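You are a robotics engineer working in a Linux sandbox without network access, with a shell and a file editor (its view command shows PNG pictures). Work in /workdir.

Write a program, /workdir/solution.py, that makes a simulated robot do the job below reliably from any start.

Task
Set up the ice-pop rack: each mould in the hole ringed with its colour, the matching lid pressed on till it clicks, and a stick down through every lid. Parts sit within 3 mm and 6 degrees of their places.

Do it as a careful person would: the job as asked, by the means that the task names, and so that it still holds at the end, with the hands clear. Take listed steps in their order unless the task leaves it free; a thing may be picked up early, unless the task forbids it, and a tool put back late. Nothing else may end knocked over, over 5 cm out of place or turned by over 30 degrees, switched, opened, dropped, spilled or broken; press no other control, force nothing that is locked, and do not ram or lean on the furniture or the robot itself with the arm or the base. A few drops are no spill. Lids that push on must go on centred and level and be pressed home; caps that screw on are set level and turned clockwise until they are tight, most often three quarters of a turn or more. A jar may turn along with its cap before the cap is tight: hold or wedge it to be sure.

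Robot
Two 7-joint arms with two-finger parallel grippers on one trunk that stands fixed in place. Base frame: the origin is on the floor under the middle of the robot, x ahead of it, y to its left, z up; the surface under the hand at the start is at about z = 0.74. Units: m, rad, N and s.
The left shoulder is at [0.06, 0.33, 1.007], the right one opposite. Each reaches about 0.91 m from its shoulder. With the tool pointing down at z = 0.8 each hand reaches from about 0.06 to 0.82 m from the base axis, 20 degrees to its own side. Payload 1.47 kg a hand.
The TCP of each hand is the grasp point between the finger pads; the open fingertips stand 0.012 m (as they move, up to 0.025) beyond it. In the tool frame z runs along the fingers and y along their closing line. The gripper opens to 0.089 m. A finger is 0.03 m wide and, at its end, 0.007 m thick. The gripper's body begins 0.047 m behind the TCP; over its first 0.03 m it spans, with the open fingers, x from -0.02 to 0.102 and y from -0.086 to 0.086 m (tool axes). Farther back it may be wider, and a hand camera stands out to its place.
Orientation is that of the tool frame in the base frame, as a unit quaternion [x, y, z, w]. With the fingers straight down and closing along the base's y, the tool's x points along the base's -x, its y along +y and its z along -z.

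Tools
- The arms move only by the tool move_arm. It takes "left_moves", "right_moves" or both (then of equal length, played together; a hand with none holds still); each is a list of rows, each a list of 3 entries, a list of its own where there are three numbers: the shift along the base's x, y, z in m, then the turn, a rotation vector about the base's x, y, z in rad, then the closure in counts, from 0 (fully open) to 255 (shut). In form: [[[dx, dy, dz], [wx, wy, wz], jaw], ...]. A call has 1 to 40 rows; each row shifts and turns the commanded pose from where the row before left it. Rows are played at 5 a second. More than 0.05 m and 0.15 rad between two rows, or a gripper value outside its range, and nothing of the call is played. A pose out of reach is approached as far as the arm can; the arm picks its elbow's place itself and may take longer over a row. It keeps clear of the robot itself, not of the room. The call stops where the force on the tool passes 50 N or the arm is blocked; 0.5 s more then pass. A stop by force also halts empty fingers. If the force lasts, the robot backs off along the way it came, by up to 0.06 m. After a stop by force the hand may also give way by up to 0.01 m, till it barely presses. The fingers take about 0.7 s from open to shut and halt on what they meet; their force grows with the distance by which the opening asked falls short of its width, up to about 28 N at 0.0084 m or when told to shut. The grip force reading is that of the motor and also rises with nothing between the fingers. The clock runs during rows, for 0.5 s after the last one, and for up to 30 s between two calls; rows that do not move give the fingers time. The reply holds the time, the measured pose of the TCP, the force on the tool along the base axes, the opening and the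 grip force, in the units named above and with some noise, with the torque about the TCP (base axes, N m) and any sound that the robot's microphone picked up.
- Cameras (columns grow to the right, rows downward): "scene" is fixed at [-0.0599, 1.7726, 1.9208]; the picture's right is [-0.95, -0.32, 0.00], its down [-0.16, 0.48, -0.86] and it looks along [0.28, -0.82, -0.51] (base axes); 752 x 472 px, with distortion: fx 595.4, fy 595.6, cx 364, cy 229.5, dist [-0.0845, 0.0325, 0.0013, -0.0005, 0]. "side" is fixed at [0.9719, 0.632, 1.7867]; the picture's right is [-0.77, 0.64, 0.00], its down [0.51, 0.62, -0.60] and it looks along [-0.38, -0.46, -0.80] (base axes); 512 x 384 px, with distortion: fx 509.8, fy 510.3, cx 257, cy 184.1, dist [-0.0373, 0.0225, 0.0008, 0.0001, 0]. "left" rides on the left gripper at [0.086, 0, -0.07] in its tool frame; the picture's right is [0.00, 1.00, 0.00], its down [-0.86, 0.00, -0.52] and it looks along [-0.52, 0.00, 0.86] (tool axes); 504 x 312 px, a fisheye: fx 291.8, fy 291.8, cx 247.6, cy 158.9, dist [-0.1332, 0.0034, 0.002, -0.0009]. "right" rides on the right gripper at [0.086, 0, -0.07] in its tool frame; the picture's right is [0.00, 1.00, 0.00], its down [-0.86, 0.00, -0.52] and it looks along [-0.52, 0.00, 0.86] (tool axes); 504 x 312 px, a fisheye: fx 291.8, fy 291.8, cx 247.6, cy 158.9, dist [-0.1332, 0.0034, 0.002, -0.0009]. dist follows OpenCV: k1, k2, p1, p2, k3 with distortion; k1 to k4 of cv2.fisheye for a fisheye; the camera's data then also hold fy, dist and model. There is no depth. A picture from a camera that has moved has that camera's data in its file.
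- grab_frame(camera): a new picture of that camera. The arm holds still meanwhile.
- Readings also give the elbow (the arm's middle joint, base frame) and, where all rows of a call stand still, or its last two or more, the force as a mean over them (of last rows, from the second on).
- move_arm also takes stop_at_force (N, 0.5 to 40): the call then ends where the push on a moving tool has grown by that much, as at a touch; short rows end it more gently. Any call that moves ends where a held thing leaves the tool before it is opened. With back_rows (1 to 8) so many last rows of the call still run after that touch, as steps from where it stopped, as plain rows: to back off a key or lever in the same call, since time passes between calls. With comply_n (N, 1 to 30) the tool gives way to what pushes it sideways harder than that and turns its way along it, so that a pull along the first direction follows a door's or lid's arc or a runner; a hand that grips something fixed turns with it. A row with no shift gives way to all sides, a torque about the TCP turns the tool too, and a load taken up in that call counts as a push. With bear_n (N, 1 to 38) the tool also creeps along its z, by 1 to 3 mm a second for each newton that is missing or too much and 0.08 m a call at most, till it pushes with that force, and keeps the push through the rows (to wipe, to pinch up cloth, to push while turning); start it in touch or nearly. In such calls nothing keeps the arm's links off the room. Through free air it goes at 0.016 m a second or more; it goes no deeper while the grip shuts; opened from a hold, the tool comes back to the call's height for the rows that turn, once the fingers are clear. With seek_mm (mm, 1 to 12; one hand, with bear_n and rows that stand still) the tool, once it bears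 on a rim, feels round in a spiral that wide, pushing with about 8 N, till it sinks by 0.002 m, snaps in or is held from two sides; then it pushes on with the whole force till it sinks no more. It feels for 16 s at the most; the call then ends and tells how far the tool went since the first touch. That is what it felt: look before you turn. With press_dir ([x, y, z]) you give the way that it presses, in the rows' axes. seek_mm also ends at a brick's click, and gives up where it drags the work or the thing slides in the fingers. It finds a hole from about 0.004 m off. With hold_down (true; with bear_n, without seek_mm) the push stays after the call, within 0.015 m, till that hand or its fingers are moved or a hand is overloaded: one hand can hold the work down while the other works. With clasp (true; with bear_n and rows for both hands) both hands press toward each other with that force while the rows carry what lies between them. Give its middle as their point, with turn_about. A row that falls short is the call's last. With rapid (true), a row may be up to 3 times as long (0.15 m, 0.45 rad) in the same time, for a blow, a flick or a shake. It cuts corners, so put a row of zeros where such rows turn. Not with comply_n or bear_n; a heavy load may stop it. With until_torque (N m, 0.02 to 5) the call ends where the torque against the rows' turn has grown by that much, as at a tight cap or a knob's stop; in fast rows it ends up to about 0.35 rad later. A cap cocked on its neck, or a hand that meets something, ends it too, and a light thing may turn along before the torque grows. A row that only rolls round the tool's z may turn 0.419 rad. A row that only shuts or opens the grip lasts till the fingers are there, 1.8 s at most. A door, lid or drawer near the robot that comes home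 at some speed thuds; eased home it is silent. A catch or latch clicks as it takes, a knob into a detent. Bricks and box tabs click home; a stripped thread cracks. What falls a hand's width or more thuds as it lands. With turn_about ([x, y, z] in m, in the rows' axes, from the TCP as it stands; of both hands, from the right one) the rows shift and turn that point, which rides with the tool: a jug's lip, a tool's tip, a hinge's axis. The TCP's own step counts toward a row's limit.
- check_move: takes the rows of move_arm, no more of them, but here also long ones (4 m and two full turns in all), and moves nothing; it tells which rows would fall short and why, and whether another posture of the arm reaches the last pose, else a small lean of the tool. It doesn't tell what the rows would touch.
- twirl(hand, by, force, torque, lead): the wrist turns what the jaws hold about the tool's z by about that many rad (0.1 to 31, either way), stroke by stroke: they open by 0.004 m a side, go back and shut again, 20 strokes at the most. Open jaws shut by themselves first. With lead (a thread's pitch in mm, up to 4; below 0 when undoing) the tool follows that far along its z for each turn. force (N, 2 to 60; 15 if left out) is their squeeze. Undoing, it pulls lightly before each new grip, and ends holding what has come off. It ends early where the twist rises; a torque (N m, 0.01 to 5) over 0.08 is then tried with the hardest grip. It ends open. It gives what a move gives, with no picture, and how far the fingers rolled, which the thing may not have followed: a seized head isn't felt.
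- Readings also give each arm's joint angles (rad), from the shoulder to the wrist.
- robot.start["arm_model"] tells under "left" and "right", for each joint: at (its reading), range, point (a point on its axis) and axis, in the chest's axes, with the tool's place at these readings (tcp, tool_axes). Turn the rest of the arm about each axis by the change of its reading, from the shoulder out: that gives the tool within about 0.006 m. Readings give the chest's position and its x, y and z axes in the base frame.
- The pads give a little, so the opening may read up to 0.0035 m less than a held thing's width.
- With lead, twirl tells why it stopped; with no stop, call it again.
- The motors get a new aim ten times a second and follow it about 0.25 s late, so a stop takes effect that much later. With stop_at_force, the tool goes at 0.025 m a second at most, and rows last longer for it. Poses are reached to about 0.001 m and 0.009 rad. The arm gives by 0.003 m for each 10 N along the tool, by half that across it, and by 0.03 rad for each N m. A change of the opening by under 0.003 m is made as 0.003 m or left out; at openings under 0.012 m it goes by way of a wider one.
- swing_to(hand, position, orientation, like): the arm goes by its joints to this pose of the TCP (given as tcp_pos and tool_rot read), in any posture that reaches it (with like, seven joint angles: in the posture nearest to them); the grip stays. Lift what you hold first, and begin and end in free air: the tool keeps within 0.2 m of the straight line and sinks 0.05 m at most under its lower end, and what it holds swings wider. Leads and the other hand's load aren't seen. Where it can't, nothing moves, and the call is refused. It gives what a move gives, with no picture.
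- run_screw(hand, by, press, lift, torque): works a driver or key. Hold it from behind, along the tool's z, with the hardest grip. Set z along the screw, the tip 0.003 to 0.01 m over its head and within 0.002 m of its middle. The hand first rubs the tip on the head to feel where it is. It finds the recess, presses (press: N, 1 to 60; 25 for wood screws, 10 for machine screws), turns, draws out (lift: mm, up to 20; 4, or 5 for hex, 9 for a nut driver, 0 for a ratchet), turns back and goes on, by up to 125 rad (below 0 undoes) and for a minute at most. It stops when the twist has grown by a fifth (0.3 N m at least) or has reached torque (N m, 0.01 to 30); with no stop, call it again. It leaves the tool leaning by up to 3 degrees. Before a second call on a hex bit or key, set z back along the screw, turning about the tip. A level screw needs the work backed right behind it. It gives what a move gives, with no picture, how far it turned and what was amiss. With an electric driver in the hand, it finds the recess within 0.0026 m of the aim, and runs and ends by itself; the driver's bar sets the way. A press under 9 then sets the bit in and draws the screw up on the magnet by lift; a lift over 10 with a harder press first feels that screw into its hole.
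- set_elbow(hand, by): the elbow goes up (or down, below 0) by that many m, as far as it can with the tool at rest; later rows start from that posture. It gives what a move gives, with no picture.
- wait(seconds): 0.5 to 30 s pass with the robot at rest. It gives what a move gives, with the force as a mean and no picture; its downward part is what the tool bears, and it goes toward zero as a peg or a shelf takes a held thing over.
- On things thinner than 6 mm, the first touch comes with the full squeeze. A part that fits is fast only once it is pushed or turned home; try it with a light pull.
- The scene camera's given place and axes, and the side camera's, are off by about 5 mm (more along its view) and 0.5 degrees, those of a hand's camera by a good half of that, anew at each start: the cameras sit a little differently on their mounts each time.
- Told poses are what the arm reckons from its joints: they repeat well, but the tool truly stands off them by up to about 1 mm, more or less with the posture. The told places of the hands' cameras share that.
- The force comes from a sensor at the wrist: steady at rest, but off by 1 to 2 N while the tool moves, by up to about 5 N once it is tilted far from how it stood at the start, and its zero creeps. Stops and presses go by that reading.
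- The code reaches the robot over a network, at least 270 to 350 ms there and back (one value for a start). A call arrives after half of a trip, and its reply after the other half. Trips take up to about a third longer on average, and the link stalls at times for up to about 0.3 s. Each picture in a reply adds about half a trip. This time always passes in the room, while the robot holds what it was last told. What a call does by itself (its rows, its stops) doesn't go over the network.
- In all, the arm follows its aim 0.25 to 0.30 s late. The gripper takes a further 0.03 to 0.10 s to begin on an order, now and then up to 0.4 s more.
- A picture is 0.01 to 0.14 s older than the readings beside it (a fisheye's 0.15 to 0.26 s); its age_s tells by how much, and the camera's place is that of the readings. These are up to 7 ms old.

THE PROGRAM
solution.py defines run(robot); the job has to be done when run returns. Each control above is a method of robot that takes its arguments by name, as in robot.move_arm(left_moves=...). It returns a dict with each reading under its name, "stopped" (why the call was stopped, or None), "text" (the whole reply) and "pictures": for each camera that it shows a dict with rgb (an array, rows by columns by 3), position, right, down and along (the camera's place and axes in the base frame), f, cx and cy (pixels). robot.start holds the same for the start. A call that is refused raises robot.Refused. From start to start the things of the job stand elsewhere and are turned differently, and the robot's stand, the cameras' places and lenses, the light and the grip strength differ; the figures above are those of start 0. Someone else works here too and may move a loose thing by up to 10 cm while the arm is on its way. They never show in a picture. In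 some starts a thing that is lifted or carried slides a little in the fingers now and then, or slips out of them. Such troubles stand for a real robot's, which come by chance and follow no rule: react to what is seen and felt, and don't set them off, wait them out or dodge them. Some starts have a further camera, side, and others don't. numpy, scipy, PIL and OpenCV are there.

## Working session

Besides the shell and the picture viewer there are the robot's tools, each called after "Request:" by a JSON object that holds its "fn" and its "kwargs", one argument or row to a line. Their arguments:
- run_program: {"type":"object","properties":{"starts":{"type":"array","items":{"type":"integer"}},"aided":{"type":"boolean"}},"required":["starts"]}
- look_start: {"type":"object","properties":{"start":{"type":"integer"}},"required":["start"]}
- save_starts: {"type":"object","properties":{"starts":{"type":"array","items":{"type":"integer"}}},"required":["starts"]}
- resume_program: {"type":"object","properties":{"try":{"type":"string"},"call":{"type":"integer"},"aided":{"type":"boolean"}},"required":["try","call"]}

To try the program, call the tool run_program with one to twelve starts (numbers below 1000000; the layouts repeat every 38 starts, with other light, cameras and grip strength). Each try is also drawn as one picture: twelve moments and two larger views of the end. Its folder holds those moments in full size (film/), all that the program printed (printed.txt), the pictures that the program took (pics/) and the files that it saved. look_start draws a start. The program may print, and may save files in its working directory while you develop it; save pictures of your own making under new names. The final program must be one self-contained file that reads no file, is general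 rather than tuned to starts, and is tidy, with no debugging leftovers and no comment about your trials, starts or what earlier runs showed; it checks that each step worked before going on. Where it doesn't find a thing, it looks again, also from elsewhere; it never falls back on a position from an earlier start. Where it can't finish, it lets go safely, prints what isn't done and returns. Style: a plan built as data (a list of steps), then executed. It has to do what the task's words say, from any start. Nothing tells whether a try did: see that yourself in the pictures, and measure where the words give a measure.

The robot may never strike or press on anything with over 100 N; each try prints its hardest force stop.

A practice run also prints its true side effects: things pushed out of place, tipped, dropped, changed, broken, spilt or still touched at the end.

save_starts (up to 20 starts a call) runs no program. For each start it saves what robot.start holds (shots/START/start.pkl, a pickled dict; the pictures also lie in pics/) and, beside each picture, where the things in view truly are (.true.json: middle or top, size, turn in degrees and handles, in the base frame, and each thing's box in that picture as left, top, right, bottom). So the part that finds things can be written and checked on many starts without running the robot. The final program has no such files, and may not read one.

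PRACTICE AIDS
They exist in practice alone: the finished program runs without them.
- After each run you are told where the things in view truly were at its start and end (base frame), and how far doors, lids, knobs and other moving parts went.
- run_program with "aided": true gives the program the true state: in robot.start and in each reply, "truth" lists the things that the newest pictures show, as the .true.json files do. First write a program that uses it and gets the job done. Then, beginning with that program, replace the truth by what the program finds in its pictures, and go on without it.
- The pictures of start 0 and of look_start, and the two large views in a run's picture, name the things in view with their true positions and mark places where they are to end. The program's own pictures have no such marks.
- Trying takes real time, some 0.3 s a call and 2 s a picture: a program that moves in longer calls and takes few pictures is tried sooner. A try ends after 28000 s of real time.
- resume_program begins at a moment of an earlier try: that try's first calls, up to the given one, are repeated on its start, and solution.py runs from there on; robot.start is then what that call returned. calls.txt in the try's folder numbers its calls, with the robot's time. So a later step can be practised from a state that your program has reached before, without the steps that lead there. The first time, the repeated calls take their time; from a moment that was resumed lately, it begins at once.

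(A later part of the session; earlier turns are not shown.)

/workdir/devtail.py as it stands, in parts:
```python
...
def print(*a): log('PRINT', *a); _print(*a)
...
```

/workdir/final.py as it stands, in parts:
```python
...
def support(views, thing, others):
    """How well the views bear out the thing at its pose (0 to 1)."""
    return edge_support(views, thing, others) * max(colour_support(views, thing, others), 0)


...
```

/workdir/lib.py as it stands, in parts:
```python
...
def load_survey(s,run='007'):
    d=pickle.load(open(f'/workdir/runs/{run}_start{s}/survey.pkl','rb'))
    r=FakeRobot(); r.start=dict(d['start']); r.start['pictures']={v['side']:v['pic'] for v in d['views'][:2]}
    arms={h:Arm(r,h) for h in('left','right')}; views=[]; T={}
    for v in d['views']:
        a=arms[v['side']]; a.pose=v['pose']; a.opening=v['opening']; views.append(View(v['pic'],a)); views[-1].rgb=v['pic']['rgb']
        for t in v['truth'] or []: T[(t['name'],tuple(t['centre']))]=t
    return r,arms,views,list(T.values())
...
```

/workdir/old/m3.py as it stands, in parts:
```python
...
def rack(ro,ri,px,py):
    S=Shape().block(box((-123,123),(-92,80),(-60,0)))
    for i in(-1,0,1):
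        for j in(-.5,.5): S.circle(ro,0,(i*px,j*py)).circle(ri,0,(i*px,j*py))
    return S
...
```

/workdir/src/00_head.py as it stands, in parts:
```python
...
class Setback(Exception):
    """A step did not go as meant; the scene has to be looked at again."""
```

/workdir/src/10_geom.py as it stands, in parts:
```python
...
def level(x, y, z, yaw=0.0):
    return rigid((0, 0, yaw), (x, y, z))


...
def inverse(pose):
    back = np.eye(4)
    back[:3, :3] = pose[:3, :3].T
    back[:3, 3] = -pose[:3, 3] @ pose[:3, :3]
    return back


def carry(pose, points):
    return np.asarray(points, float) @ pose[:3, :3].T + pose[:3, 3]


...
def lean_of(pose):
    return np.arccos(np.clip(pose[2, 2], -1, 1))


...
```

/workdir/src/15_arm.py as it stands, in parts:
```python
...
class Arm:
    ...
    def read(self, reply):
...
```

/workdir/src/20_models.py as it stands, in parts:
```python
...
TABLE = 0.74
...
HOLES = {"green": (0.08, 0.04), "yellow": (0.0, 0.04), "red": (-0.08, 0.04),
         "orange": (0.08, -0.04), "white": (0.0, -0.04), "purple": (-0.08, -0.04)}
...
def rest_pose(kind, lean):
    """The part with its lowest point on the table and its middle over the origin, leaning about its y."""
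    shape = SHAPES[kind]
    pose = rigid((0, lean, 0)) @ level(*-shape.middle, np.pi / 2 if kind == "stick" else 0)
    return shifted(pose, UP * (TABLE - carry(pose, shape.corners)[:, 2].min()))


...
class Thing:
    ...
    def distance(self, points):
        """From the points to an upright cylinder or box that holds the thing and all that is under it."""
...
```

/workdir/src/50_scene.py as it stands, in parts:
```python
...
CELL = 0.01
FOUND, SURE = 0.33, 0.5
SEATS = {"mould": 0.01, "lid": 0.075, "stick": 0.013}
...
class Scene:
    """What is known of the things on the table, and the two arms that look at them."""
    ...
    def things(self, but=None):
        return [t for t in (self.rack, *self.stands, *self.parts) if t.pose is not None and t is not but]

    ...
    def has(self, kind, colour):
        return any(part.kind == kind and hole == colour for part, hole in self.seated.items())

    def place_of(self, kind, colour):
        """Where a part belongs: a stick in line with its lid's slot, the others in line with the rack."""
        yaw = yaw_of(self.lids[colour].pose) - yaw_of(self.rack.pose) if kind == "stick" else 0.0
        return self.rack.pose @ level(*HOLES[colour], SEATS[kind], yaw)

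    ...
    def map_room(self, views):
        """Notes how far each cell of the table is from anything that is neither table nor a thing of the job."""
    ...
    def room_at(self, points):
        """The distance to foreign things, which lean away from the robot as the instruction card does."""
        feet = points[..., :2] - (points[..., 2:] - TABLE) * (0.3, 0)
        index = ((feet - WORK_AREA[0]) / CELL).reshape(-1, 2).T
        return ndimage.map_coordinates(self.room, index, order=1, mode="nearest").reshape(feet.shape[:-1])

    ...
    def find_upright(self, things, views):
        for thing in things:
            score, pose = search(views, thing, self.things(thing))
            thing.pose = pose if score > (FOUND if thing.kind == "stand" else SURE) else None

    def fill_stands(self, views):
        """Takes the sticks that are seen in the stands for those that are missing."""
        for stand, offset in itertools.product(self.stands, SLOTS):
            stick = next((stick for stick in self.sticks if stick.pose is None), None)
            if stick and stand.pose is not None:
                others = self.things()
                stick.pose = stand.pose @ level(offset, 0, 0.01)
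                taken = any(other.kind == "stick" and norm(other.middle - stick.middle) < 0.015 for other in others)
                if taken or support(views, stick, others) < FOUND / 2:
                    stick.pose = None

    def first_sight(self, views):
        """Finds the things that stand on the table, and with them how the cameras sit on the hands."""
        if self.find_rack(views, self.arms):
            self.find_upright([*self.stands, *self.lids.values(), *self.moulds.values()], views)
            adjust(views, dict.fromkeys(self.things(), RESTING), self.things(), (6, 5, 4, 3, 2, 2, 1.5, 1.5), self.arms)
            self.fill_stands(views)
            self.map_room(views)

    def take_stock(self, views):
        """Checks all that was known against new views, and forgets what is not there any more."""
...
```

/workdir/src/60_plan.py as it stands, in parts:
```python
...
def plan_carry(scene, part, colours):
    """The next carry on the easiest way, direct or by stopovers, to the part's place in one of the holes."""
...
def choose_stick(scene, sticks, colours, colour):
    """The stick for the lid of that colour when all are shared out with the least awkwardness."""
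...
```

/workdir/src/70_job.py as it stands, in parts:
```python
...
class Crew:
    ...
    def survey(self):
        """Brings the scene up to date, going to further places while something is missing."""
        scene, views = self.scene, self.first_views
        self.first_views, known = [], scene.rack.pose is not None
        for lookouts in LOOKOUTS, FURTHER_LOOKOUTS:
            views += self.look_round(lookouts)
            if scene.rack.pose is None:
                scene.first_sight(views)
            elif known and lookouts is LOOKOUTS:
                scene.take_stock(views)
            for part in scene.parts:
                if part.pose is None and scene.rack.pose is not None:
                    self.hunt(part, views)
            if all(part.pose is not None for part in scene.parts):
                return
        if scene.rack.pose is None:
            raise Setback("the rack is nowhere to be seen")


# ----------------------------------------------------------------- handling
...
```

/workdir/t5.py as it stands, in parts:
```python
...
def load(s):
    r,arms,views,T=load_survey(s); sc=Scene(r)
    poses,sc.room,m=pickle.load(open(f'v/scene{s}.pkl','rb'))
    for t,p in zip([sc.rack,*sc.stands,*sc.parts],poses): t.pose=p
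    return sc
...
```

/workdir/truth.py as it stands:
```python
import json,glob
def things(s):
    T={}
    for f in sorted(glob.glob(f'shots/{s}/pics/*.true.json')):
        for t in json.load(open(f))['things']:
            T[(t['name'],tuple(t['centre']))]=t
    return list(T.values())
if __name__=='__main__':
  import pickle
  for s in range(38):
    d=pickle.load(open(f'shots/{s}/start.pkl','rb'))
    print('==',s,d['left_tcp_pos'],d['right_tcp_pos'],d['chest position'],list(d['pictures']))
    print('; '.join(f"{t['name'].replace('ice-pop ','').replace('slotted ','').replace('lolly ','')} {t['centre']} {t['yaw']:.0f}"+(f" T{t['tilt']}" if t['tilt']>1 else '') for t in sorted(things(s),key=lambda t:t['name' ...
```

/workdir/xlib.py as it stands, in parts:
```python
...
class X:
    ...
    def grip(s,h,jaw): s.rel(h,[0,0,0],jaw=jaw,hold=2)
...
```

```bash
    shifts = [0.0003 * scale * axis, (0.0006 + 0.0002 * scale) * across, 0.0005 * closing]
    return np.array([np.r_[turn, np.cross(turn, lever)] for turn in turns] + [np.r_[none, s] for s in shifts]).T


class Job(Crew):
    def __init__(self, robot):
        super().__init__(robot)
        self.route, self.fresh, self.silent_lids = None, False, []

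    def locate(self, arm, part):
        """Checks in a new picture that the part and its neighbours are where they were, and fits it anew."""
        scene, view = self.scene, self.scene.look(arm)
        stand = scene.stand_of(part) if part.kind == "stick" else None
        if not (scene.track(stand, [view]) if stand else refine([view], part, scene.things()) > FOUND / 2):
            raise Setback(f"the {part} is not where it was")
        moved = None if self.fresh else scene.moved_part(view)
        if moved:
            raise Setback(f"the {moved} is not where it was")

    def pick(self, route):
        arm, part, grip = route.arm, route.part, route.grip
        to_tool = inverse(route.hold)
        self.make_way(arm)
        arm.misses.append(part.pose @ to_tool)
        self.travel(arm, raised(part.pose @ to_tool, HOVER), grip.opening)
        self.locate(arm, part)
        arm.go(raised(part.pose @ to_tool, LAST_LOOK), stride=0.025)
        self.locate(arm, part)
        if grip.skims:
            arm.feel(raised(part.pose @ to_tool, 0.005), 3.0)
            left = arm.feel(raised(part.pose @ to_tool, -0.003), 2.0, 0.001) - 0.003
        else:
            left = arm.feel(part.pose @ to_tool, 4.0, 0.006)
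        if left > 0.004:
            raise Setback(f"the fingers met something on their way to the {part}")
        arm.set_jaw(SHUT)
        if abs(arm.opening - grip.width) > 0.0035 or arm.opening < 0.0008:
            raise Setback(f"the fingers did not close on the {part}")
        route.start, arm.load, arm.hold, arm.grasp = part.pose, part, route.hold, arm.opening
        arm.go(raised(arm.pose, lift_height(self.scene, part, part.pose)), stride=0.02)
        arm.misses.pop()

    def check_load(self, arm, view):
        """Finds how the part sits in the fingers now."""
        part, others, expected = arm.load, self.scene.things(), arm.load.pose
        refine([view], part, others, held_spread(arm, 10), reach=24)
        refine([view], part, others, held_spread(arm, 4))
        if norm(carry(part.pose, part.shape.corners) - carry(expected, part.shape.corners)).max() < 0.003:
            part.pose = expected
            adjust([view], {part: held_spread(arm, 1)}, others)
        arm.hold = inverse(arm.pose) @ part.pose

    def aim(self, arm, goal):
        """Brings the held part just above its place, going by pictures of both; gives the tool's pose at that place."""
        scene, part = self.scene, arm.load
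        height, in_rack = ENTRY[part.kind] + 0.01, inverse(scene.rack.pose) @ goal
        for _ in range(4):
            view, before = scene.look(arm), part.pose
            self.check_load(arm, view)
            if not scene.track(scene.rack, [view]):
                raise Setback("the rack is not where it was")
            target = scene.rack.pose @ in_rack @ inverse(arm.hold)
            arm.settle(raised(target, height))
            if norm(carry(part.pose, part.shape.corners) - carry(before, part.shape.corners)).max() < 0.004:
                break
        return target

    def lower_mould(self, arm, target):
        return arm.feel(raised(target, 0.0005), 4.0) < 0.012

    def lower_lid(self, arm, target):
        arm.settle(raised(target, ENTRY["lid"] + 0.002))
        if arm.feel(target, 3.0, 0.002) > 0.0045:
            arm.press(10, seek_mm=4)
        return arm.pose[2, 3] - target[2, 3] < 0.0045 and norm((target - arm.pose)[:2, 3]) < 0.005

    def lower_stick(self, arm, target):
        arm.settle(raised(target, ENTRY["stick"] + 0.004))
        return arm.feel(raised(target, 0.001), 2.5, 0.004) < 0.012

    def press_home(self, arm, lid, tilt):
        """Presses on the lid's ring with both fingertips, harder and harder, till it clicks."""
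        seat = self.scene.place_of("lid", lid.colour)[:3, 3]
        on_top = level(*seat, yaw_of(arm.pose @ rigid((0, tilt - np.pi, 0)))) @ fingers_at((0, LID_TOP), tilt, PRESS_OPENING)
        arm.go(raised(on_top, 0.012), stride=0.025)
        arm.set_jaw(PRESS_OPENING)
        arm.feel(raised(on_top, -0.004), 3.0, 0.003)
        for force in 20, 30, 38:
            if not arm.clicked:
                arm.press(force)

    def let_go(self, arm, opening):
        arm.load = None
        arm.set_jaw(opening)

    def put(self, route):
        """Brings the held part into the rack, lets go of it and checks that it sits."""
        scene, arm, part = self.scene, route.arm, route.part
        lower = {"mould": self.lower_mould, "lid": self.lower_lid, "stick": self.lower_stick}[part.kind]
        in_rack, arm.heard = inverse(scene.rack.pose) @ route.goal, ""
        arm.misses.append(route.goal @ inverse(arm.hold))
        self.travel(arm, raised(route.goal @ inverse(arm.hold), ENTRY[part.kind] + 0.015))
        for _ in range(3):
            target = self.aim(arm, scene.rack.pose @ in_rack)
            if lower(arm, target):
                break
            arm.go(raised(target, ENTRY[part.kind] + 0.012), stride=0.025)
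        else:
            raise Setback(f"the {part} does not go into its place")
        self.let_go(arm, route.grip.opening)
        if part.kind == "lid" and not arm.clicked:
            self.press_home(arm, part, route.grip.tilt)
        arm.go(raised(arm.pose, HOVER), stride=0.025)
        if part.kind == "lid" and not arm.clicked:
            self.silent_lids.append(part)
            if self.silent_lids.count(part) < 3:
                raise Setback(f"the {part} did not click")
        elif part in self.silent_lids:
            self.silent_lids = [lid for lid in self.silent_lids if lid is not part]
        scene.seated[part] = route.colour
        view = scene.look(arm)
        if not (scene.track(scene.rack, [view]) and scene.confirm_seat(part, [view])):
            raise Setback(f"the {part} does not sit at its place")
        arm.misses.pop()

    def set_down(self, route, pose):
        """Lowers the held part onto the table at the pose, and lets go of it."""
        arm, part = route.arm, route.part
        height = lift_height(self.scene, part, pose)
        self.travel(arm, raised(pose @ inverse(arm.hold), height))
        self.check_load(arm, self.scene.look(arm))
        target = pose @ inverse(arm.hold)
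        arm.settle(raised(target, height))
        arm.feel(raised(target, 0.004), 3.0)
        arm.feel(raised(target, -0.003), 2.5, 0.002)
        self.let_go(arm, route.grip.opening)
        part.pose = pose
        arm.go(raised(arm.pose, HOVER), stride=0.025)

    def next_route(self, kind, colour):
        scene = self.scene
        if kind != "stick":
            part = (scene.moulds if kind == "mould" else scene.lids)[colour]
            return plan_carry(scene, part, [colour]) if part.pose is not None else None
        colours = [other for other in HOLES if scene.has("lid", other) and not scene.has("stick", other)]
        sticks = [stick for stick in scene.sticks if stick.pose is not None and stick not in scene.seated]
        strays = [stick for stick in sticks if not scene.stand_of(stick) and stick.tries < ATTEMPTS]
        if strays:
            return plan_carry(scene, strays[0], colours)
        return plan_carry(scene, choose_stick(scene, sticks, colours, colour), [colour]) if sticks else None

    def recover(self):
        """Puts back what is still held, draws the hand up and looks at everything again."""
        route, self.route = self.route, None
        if route:
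            arm = route.arm
            with contextlib.suppress(Setback):
                if arm.load:
                    self.set_down(route, route.start)
            self.let_go(arm, max(route.grip.opening, min(arm.opening + 0.01, OPEN)))
        self.survey()
        self.fresh = True

    def fit(self, kind, colour):
        """Works on one step of the plan till it is done, or has gone wrong too often."""
        scene, setbacks = self.scene, 0
        below = {"lid": "mould", "stick": "lid"}.get(kind)
        for _ in range(3 * ATTEMPTS):
            if scene.has(kind, colour) or below and not scene.has(below, colour) or setbacks == ATTEMPTS:
                return
            try:
                self.route = route = self.next_route(kind, colour)
                if route is None:
                    return
                self.pick(route)
                if route.colour:
                    self.put(route)
                else:
                    self.set_down(route, route.goal)
                self.route, self.fresh = None, False
            except Setback as why:
                print(f"{colour} {kind}: {why}; looking again")
                setbacks += 1
                if self.route:
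                    self.route.part.tries += 1
                self.recover()

    def stand_down(self):
        """Leaves nothing in the hands, and the hands clear of the table."""
        for arm in self.scene.arms:
            with contextlib.suppress(Setback):
                if arm.load:
                    arm.feel(raised(arm.pose, TABLE - arm.load.heights[0]))
            with contextlib.suppress(Setback):
                if arm.load:
                    self.let_go(arm, min(arm.opening + 0.016, OPEN))
                self.park(arm)


# ----------------------------------------------------------------- the plan

ROUNDS = 3
PLACINGS = [(kind, colour) for kind in ("mould", "lid", "stick") for colour in HOLES]
PLAN = [("fit", *placing) for placing in PLACINGS] + [("survey",)]


def run(robot):
    job, steps = Job(robot), [("survey",)] + PLAN
    undone = PLACINGS
    for _ in range(ROUNDS):
        try:
            for name, *arguments in steps:
                getattr(job, name)(*arguments)
        except Setback as why:
            print(f"interrupted: {why}")
            job.stand_down()
            steps = [("survey",)] + PLAN
            continue
        undone, steps = [placing for placing in PLACINGS if not job.scene.has(*placing)], PLAN
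        if not undone:
            break
    job.stand_down()
    for kind, colour in [placing for placing in PLACINGS if not job.scene.has(*placing)]:
        print(f"not done: the {kind} for the {colour} hole is not in place")
    for lid in set(job.silent_lids):
        print(f"not sure: no click was heard from the {lid}")
E
python - <<'E'
def sub(f,a,b,n=1):
    f='/workdir/'+f; s=open(f).read(); assert a in s,(f,a); open(f,'w').write(s.replace(a,b,n))
sub('src/00_head.py','import functools','import contextlib\nimport functools')
sub('src/10_geom.py','def twisted(','''def raised(pose, height):
    return shifted(pose, UP * height)


def twisted(''')
sub('src/20_models.py','self.shape = SHAPES[kind]\n','self.shape, self.tries = SHAPES[kind], 0\n')
sub('src/20_models.py','"lid": np.radians([0, 180])','"lid": np.radians([0, 90, 180])')
sub('src/38_search.py','''def refine(views, thing, others, spread=RESTING, any_spin=False):
    """Fits the thing from its present pose; gives how well the views then bear it out (0 to 1)."""
    tries = []
''','''def refine(views, thing, others, spread=RESTING, any_spin=False, reach=10):
    """Fits the thing from its present pose; gives how well the views then bear it out (0 to 1)."""
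    if thing.kind == "mould":
        axis = np.r_[thing.pose[:3, 2], 0, 0, 0]
        spread = spread - np.outer(axis, axis @ spread)
    tries = []
''')
sub('src/38_search.py','snap(views, thing, others, spread), thing.pose','snap(views, thing, others, spread, reach), thing.pose')
sub('src/38_search.py','def search(views, thing, others, anyhow=False):','def search(views, thing, others, anyhow=False, near=None):')
sub('src/38_search.py','''    for point in clues.patches(thing.kind, LEVELS if anyhow else [TABLE + shape.middle[2]], 8):
''','''    heights = LEVELS if anyhow else [TABLE + shape.middle[2]]
    for point in clues.patches(thing.kind, heights, 8) if near is None else [near] * 4:
''')
sub('src/38_search.py','''        if tried < 16 and''','''        inside = min((other.distance(thing.middle) for other in others if other.kind in ("rack", "stand")), default=1)
        if tried < 16 and (anyhow or inside > 0) and''')
# arm
s=open('/workdir/src/15_arm.py').read()
a=s.index('    def play('); 
s=s[:a]+'''    def call(self, tool, **arguments):
        """Uses one of the robot's tools and reads the reply; tells why the call was stopped, if it was."""
        try:
            reply = getattr(self.robot, tool)(**arguments)
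        except self.robot.Refused as refusal:
            raise Setback(f"{tool} was refused: {refusal}") from refusal
        self.read(reply)
        if self.load and self.opening < self.grasp / 2:
            lost, self.load = self.load, None
            lost.pose = None
            raise Setback(f"the {lost} slipped out of the fingers")
        return reply["stopped"] or ""

    def play(self, poses, hold=1, **options):
        """Sends the poses as rows, and some rows that stand still."""
        counts = int(round(np.interp(self.jaw, OPENINGS, JAW_COUNTS)))
        rows = []
        for a, b in zip([self.pose] + poses, poses):
            shift, turn = b[:3, 3] - a[:3, 3], turn_of(b @ inverse(a))
            count = int(max(norm(shift) / 0.049, norm(turn) / 0.147)) + 1
            rows += [[(shift / count).tolist(), (turn / count).tolist(), counts]] * count
        rows += [[[0, 0, 0], [0, 0, 0], counts]] * hold
        for first in range(0, len(rows), 40):
            stopped = self.call("move_arm", **{self.side + "_moves": rows[first:first + 40]}, **options)
            if stopped:
                return stopped
        return ""

    def is_at(self, pose, tolerance):
        return norm((pose - self.pose)[:3, 3]) < tolerance and norm(turn_of(pose @ inverse(self.pose))) < 15 * tolerance

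    def go(self, *waypoints, stride=0.04):
        """Goes through the waypoints, and makes sure that it has come to the last."""
        end = self.drawn_in(waypoints[-1])
        for _ in range(3):
            if self.is_at(end, 0.002):
                return
            stopped = self.play(self.path(waypoints, stride), hold=2)
            if stopped and "left the tool" not in stopped:
                raise Setback(stopped)
            if not stopped:
                waypoints = waypoints[-1:]
        if not self.is_at(end, 0.006):
            raise Setback(f"the {self.side} arm does not get there")

    def raise_elbow(self):
        sag = self.posture(self.pose)[2][2] - self.elbow[2]
        if sag > 0.02:
            with contextlib.suppress(self.robot.Refused):
                self.read(self.robot.set_elbow(hand=self.side, by=float(sag + 0.01)))

    def settle(self, target):
        """Goes to a pose nearby and takes out what error is left."""
        self.go(target, stride=0.015)
        for _ in range(2):
            if not self.is_at(target, 0.0006):
                self.play([target], hold=2)

    def feel(self, target, force=4.0, stride=0.005):
        """Moves slowly toward the target and stops at a touch; gives the distance that is left."""
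        stopped = self.play(self.path([target], stride), stop_at_force=force)
        if stopped and "force" not in stopped:
            raise Setback(stopped)
        return norm((target - self.pose)[:3, 3])

    def set_jaw(self, opening):
        self.jaw = opening
        self.play([], hold=3)

    def press(self, force, **options):
        """Bears straight down with the force."""
        self.play([], hold=8, bear_n=force, press_dir=[0, 0, -1], **options)

    @property
    def clicked(self):
        return "snap" in self.heard or "click" in self.heard


'''
s=s.replace('''self.jaw, self.parked, self.load, self.hold, self.heard = OPEN, False, None, None, ""''','''self.jaw, self.parked, self.heard, self.misses = OPEN, False, "", []
        self.load, self.hold, self.grasp = None, None, 0.0''')
s=s.replace('''the last joint's roll, the elbow's place."""''','''the last joint's roll, the elbow's place,
        and whether the wrist bends the usual way."""''')
s=s.replace('''        return stretch, roll, self.shoulder + wrist - FOREARM * (way * np.cos(drop) - up * np.sin(drop))
''','''        elbow = self.shoulder + wrist - FOREARM * (way * np.cos(drop) - up * np.sin(drop))
        bend = along - dot(along, forearm)[..., None] * forearm
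        return stretch, roll, elbow, (norm(bend) > 0.25) & (bend[..., 2] < 0.1 * norm(bend))
''')
s=s.replace('''        stretch, roll, _ = self.posture(poses)
        return (stretch < MAX_STRETCH)''','''        stretch, roll, _, usual = self.posture(poses)
        return usual & (stretch < MAX_STRETCH)''')
open('/workdir/src/15_arm.py','w').write(s)
E
sed -i 's/sc.find_all(/sc.first_sight(/' t*.py
cat > t8.py <<'E'
from lib import *
for s in map(int,sys.argv[1:]):
    sc,views,T=load_scene(s); t0=time.time(); sc.first_sight(views)
    print(s,'missing',[str(p) for p in sc.parts if p.pose is None],'rack %.2f'%edge_support(views,sc.rack,sc.things()),'sticks',np.array([support(views,k,sc.things()) for k in sc.sticks if k.pose is not None]),
      'ghosts',np.array([support(views,Thing('stick','wood',st.pose@level(o,0,.01)),sc.things()) for st in sc.stands for o in(-.017,.017)]),flush=True)
    pickle.dump(({str(i):t.pose for i,t in enumerate([sc.rack,*sc.stands,*sc.parts])},sc.room,[a.mount for a in sc.arms]),open(f'v/sceneB{s}.pkl','wb'))
E
./build.sh; (python t8.py 5 7 9 12 15 17 > o1.txt 2>&1 &); python t8.py 25 28 30 31 33 36 > o2.txt 2>&1; sleep 25; cat o1.txt o2.txt
```

```text
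1596 final.py
5 missing [] rack 0.96 sticks [0.61 0.59 0.62 0.47 0.5  0.44] ghosts [0.07 0.07 0.07 0.06]
7 missing [] rack 0.95 sticks [0.5  0.58 0.57 0.59 0.54 0.62] ghosts [0.06 0.08 0.11 0.1 ]
9 missing [] rack 0.95 sticks [0.47 0.47 0.52 0.59 0.61 0.54] ghosts [0.1  0.09 0.08 0.08]
12 missing [] rack 0.95 sticks [0.45 0.39 0.39 0.54 0.55 0.55] ghosts [0.11 0.1  0.09 0.1 ]
15 missing [] rack 0.97 sticks [0.56 0.53 0.45 0.71 0.61 0.47] ghosts [0.06 0.04 0.08 0.15]
17 missing ['purple mould'] rack 0.95 sticks [0.37 0.4  0.44 0.57 0.66 0.67] ghosts [0.07 0.07 0.07 0.08]
25 missing [] rack 0.93 sticks [0.44 0.36 0.4  0.63 0.65 0.61] ghosts [0.14 0.13 0.15 0.11]
28 missing [] rack 0.94 sticks [0.38 0.4  0.49 0.55 0.64 0.59] ghosts [0.06 0.08 0.09 0.06]
30 missing [] rack 0.96 sticks [0.51 0.56 0.52 0.66 0.57 0.63] ghosts [0.05 0.04 0.07 0.04]
31 missing ['orange lid'] rack 0.96 sticks [0.46 0.47 0.54 0.52 0.69 0.67] ghosts [0.12 0.1  0.14 0.11]
33 missing [] rack 0.94 sticks [0.46 0.48 0.49 0.63 0.59 0.59] ghosts [0.07 0.06 0.06 0.05]
36 missing ['white mould'] rack 0.96 sticks [0.47 0.51 0.58 0.59 0.64 0.62] ghosts [0.04 0.07 0.07 0.07]
```

```bash
cd /workdir && python - <<'E'
def sub(f,a,b,n=1):
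    f='/workdir/'+f; s=open(f).read(); assert a in s,(f,a); open(f,'w').write(s.replace(a,b,n))
sub('src/50_scene.py','FOUND, SURE = 0.33, 0.5','FAINT, FOUND, SURE = 0.23, 0.33, 0.5')
sub('src/50_scene.py','if taken or support(views, stick, others) < FOUND / 2:','if taken or support(views, stick, others) < FAINT:')
sub('src/50_scene.py','score > (FOUND if thing.kind == "stand" else SURE) else None','score > FOUND else None')
sub('src/50_scene.py','''            self.fill_stands(views)
            self.map_room(views)
''','''            self.map_room(views)
            self.take_stock(views)
''')
sub('src/70_job.py','''            if all(part.pose is not None for part in scene.parts):
                return
        if scene.rack.pose is None:
            raise Setback("the rack is nowhere to be seen")
''','''            if all(part.pose is not None for part in scene.parts):
                break
        if scene.rack.pose is None:
            raise Setback("the rack is nowhere to be seen")
        scene.map_room(views)
''')
E
cat >> lib.py <<'E'
def saved_scene(s):
    r,arms,views,T=load_survey(s); sc=Scene(r)
    poses,sc.room,mounts=pickle.load(open(f'/workdir/v/scene{s}.pkl','rb'))
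    for t,p in zip([sc.rack,*sc.stands,*sc.parts],poses): t.pose=p
    return sc
def tell(r):
    a,b=r.start@inverse(r.hold),r.goal@inverse(r.hold)
    L=lambda t:'%+.0f'%(np.degrees(np.arccos(-t[2,2].clip(-1,1)))*(1 if t[2,0]<0 else -1))
    return f"{r.arm.side[0]}{L(a)}>{L(b)}{'s' if r.grip.skims else ''}{'' if r.colour else '@%.0f'%np.degrees(lean_of(r.goal))}:{r.cost:.0f}"
E
cat > t9.py <<'E'
from lib import *
rng=np.random.default_rng(1)
def do(sc,part,colours):
    out=[]
    for leg in range(5):
        try: r=plan_carry(sc,part,colours)
        except Setback as e: return ','.join(out)+'FAIL'
        out.append(tell(r)); part.pose=r.goal
        if r.colour:
            sc.seated[part]=r.colour
            if part.kind=='stick': part.pose=sc.place_of('stick',r.colour)
            break
    return ','.join(out)
def drop(sc,part,lean):
    while True:
        p=np.r_[rng.uniform(.33,.75),rng.uniform(-.4,.4),TABLE]
        part.pose=level(*p[:2],0,rng.uniform(0,6.3))@rest_pose(part.kind,np.radians(lean))
        c=carry(part.pose,np.vstack([part.shape.corners,part.shape.points]))
        if min(o.distance(c).min() for o in sc.things(part))>0.002 and sc.room_at(c).min()>0: return
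for s in map(int,sys.argv[2:]):
    sc=saved_scene(s); t0=time.time(); out=[]
    for kind in 'mould','lid','stick':
        for i,c in enumerate(HOLES):
            if sc.has(kind,c): continue
            cols=[c]
            if kind=='stick':
                open_=[o for o in HOLES if not sc.has('stick',o)]
                part=choose_stick(sc,[k for k in sc.sticks if k not in sc.seated],open_,c)
            else: part=(sc.moulds if kind=='mould' else sc.lids)[c]
            if sys.argv[1]=='drop' and i%2:
                drop(sc,part,dict(mould=[79.6,79.6,180][i//2],lid=180,stick=90)[kind])
                out.append(kind[0].upper()+' '+do(sc,part,cols))
            else:
                x=do(sc,part,cols)
                if sys.argv[1]!='drop': out.append(x)
    print(s,round(time.time()-t0),' | '.join(out),flush=True)
E
(python t9.py no 5 7 9 12 15 17 25 28 30 31 33 36 > o1.txt 2>&1 &); python t9.py drop 5 7 9 12 > o2.txt 2>&1; cat o1.txt o2.txt
```

```text
5 3 r-9>-9:1 | l-18>-18:1 | l+0>-0:1 | l-27>-27:2 | r-9>-9:1 | l-9>-9:1 | r-0>-0:1 | r-9>-9:1 | l+0>-0:1 | r-0>+0:1 | l-9>-9:2 | l-0>-0:1 | r-0>+0:0 | r+0>+0:0 | l-9>-9:0 | r-0>+0:0 | l-0>-0:0 | l-0>-0:0
7 5 r-0>+0:1 | r+0>+0:1 | r+0>+0:1 | l-18>-18:1 | r-0>+0:1 | l-9>-9:1 | r-9>-9:1 | r+18>+18:69 | l+0>-0:1 | r-0>-0:1 | l+0>-0:1 | r-0>+0:1 | l-9>-9:0 | l-0>+0:0 | l-0>+0:0 | r+0>+0:0 | r+0>+0:0 | r+0>+0:0
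9 5 r+0>+0:1 | l-0>+0:1 | r-0>+0:1 | l+0>-0:1 | r-54>-54:413 | l-18>-18:1 | l+0>+0:1 | r+0>+0:1 | r+0>+0:1 | l-9>-9:1 | r+0>+0:1 | l+0>-0:1 | r-0>+0:0 | l-0>+0:0 | l-0>+0:0 | r-0>+0:0 | r-0>+0:0 | l-0>+0:0
12 3 r+0>+0:1 | l-36>-36:3 | r+0>+0:1 | l-0>-0:1 | r-0>+0:1 | l+0>-0:1 | r-9>-9:1 | l+0>-0:1 | r+0>+0:1 | r-0>+0:1 | l-9>-9:1 | l-0>-0:1 | l+0>-0:0 | r-0>+0:0 | r+0>+0:0 | l+0>-0:0 | l+0>-0:0 | r+0>+0:0
15 3 r-0>+0:1 | r+0>+0:1 | r+0>+0:1 | l-18>-18:1 | r+0>+0:1 | l-18>-18:1 | r-9>-9:1 | r-18>-18:2 | l-9>-9:1 | r-0>+0:1 | r-27>-27:5 | l-18>-18:1 | r-0>+0:0 | r-0>+0:0 | l-18>-18:1 | r-0>+0:0 | l-9>-9:0 | l+0>-0:0
17 3 r-0>+0:1 | l+0>-0:1 | r-9>-9:1 | l-18>-18:1 | r+0>+0:1 | l+0>-0:1 | l-0>+0:1 | l+0>-0:1 | l-27>-27:2 | r-18>-18:2 | l-9>-9:1 | l-0>-0:1 | r+0>-0:0 | r+0>-0:0 | r+0>-0:0 | l+0>-0:0 | l+0>-0:0 | l+0>-0:0
25 3 r-9>-9:1 | l+0>-0:1 | r-0>+0:1 | l+0>-0:1 | r-9>-9:1 | l-0>-0:1 | r+0>+0:1 | l-0>-0:1 | l-0>-0:1 | r-0>+0:1 | l+0>-0:1 | l-9>-9:1 | r-0>+0:0 | l-0>-0:0 | l-0>-0:0 | r+0>+0:0 | r+0>+0:0 | l-0>-0:0
28 2 r-9>-9:1 | l-9>-9:1 | l-27>-27:2 | l+0>+0:1 | r-0>+0:1 | l+0>+0:1 | r+0>+0:1 | r-9>-9:1 | l-18>-18:2 | r+0>+0:1 | l+0>-0:1 | l+0>+0:1 | r+0>+0:0 | r-18>-18:1 | r-36>-36:2 | l-0>-0:0 | l+0>+0:0 | l-0>+0:0
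30 3 r-0>+0:1 | l-27>-27:2 | r+0>-0:1 | r-0>+0:1 | r+0>-0:1 | l+0>+0:1 | r+0>+0:1 | r-0>-0:1 | r-0>-0:1 | r+0>-0:1 | r+0>-0:1 | l+0>+0:1 | r+0>+0:0 | r+0>-0:0 | l-27>-27:1 | r+0>+0:0 | l-18>-18:1 | l-9>-9:0
31 3 r+0>+0:1 | l-9>-9:1 | r-18>-18:2 | r-0>+0:1 | r+0>+0:1 | l-0>-0:1 | r-0>-0:1 | r+18>+18:2 | l+0>-0:1 | r+0>-0:1 | r+9>+9:2 | l-0>-0:1 | l+0>-0:0 | l+0>-0:0 | l+0>-0:0 | r-0>-0:0 | r-0>-0:0 | r-0>-0:0
33 3 r+0>+0:1 | l+0>+0:1 | r-18>-18:1 | r-9>-9:1 | r+0>+0:1 | l-27>-27:2 | r+0>+0:1 | r+0>+0:1 | r+9>+9:1 | l-0>+0:1 | l+0>+0:1 | l+0>+0:1 | r+0>+0:0 | r+0>+0:0 | r-0>+0:0 | l-0>+0:0 | l-0>+0:0 | l-0>+0:0
36 3 l-0>-0:1 | l-0>-0:1 | l-9>-9:1 | r-0>+0:1 | r-18>-18:3 | l-0>-0:1 | l-9>-9:2 | r-9>-9:1 | l-45>-45:6 | r+0>+0:1 | l+0>+0:1 | l+9>+9:1 | r-0>+0:0 | l+0>-0:0 | l-0>-0:0 | r-0>+0:0 | r-0>+0:0 | l-0>-0:0
5 25 M l+17>-63:5 | M r+35>-45:4 | M FAIL | L l-54>+36@90:4,l+36>-54:6 | L l-54>+36@90:5,r+36>-54:6 | L l+36>-54@90:5,l+0>+0@90:0,l+0>+0@90:0,l+0>+0@90:0,l+0>+0@90:0 | S r-0>+0s@90:3,r-45>+45s:9 | S r+0>+0s@90:3,l+36>-54s:9 | S r-45>+45s:8
7 15 M r+35>-45:5 | M r-44>+36:5 | M FAIL | L r-54>+36@90:5,l+36>-54@0:4,r+0>+0:1 | L r+36>-54@90:5,l+27>-63:5 | L l-54>+36@90:4,r-54>+36:5 | S l+0>+0s@90:3,r-45>+45s:9 | S r+27>-63s:10 | S l-36>+54s:12
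9 28 M r+10>+10@80:107,l-44>+36:4 | M r-53>+27:4 | M FAIL | L r-18>-18@180:1,r-54>+36@90:4,l-45>+45:8 | L l+36>-54@90:5,r+36>-54@0:4,l+0>-0:1 | L l+36>-54@90:5,r+36>-54@0:4,l-0>-0:0 | S l+27>-63s:10 | S l+0>+0s@90:3,r-45>+45s:9 | S l-45>+45s:9
12 22 M l-10>-10@80:2,l+35>-45:4 | M r+35>-45:8 | M FAIL | L l+36>-54@90:5,r+36>-54:6 | L l+36>-54@90:5,r+36>-54:7 | L r+0>+0@180:0,l-54>+36@90:4,r-45>+45:6 | S r-45>+45s:9 | S l+27>-63s:10 | S r-45>+45s:9
```

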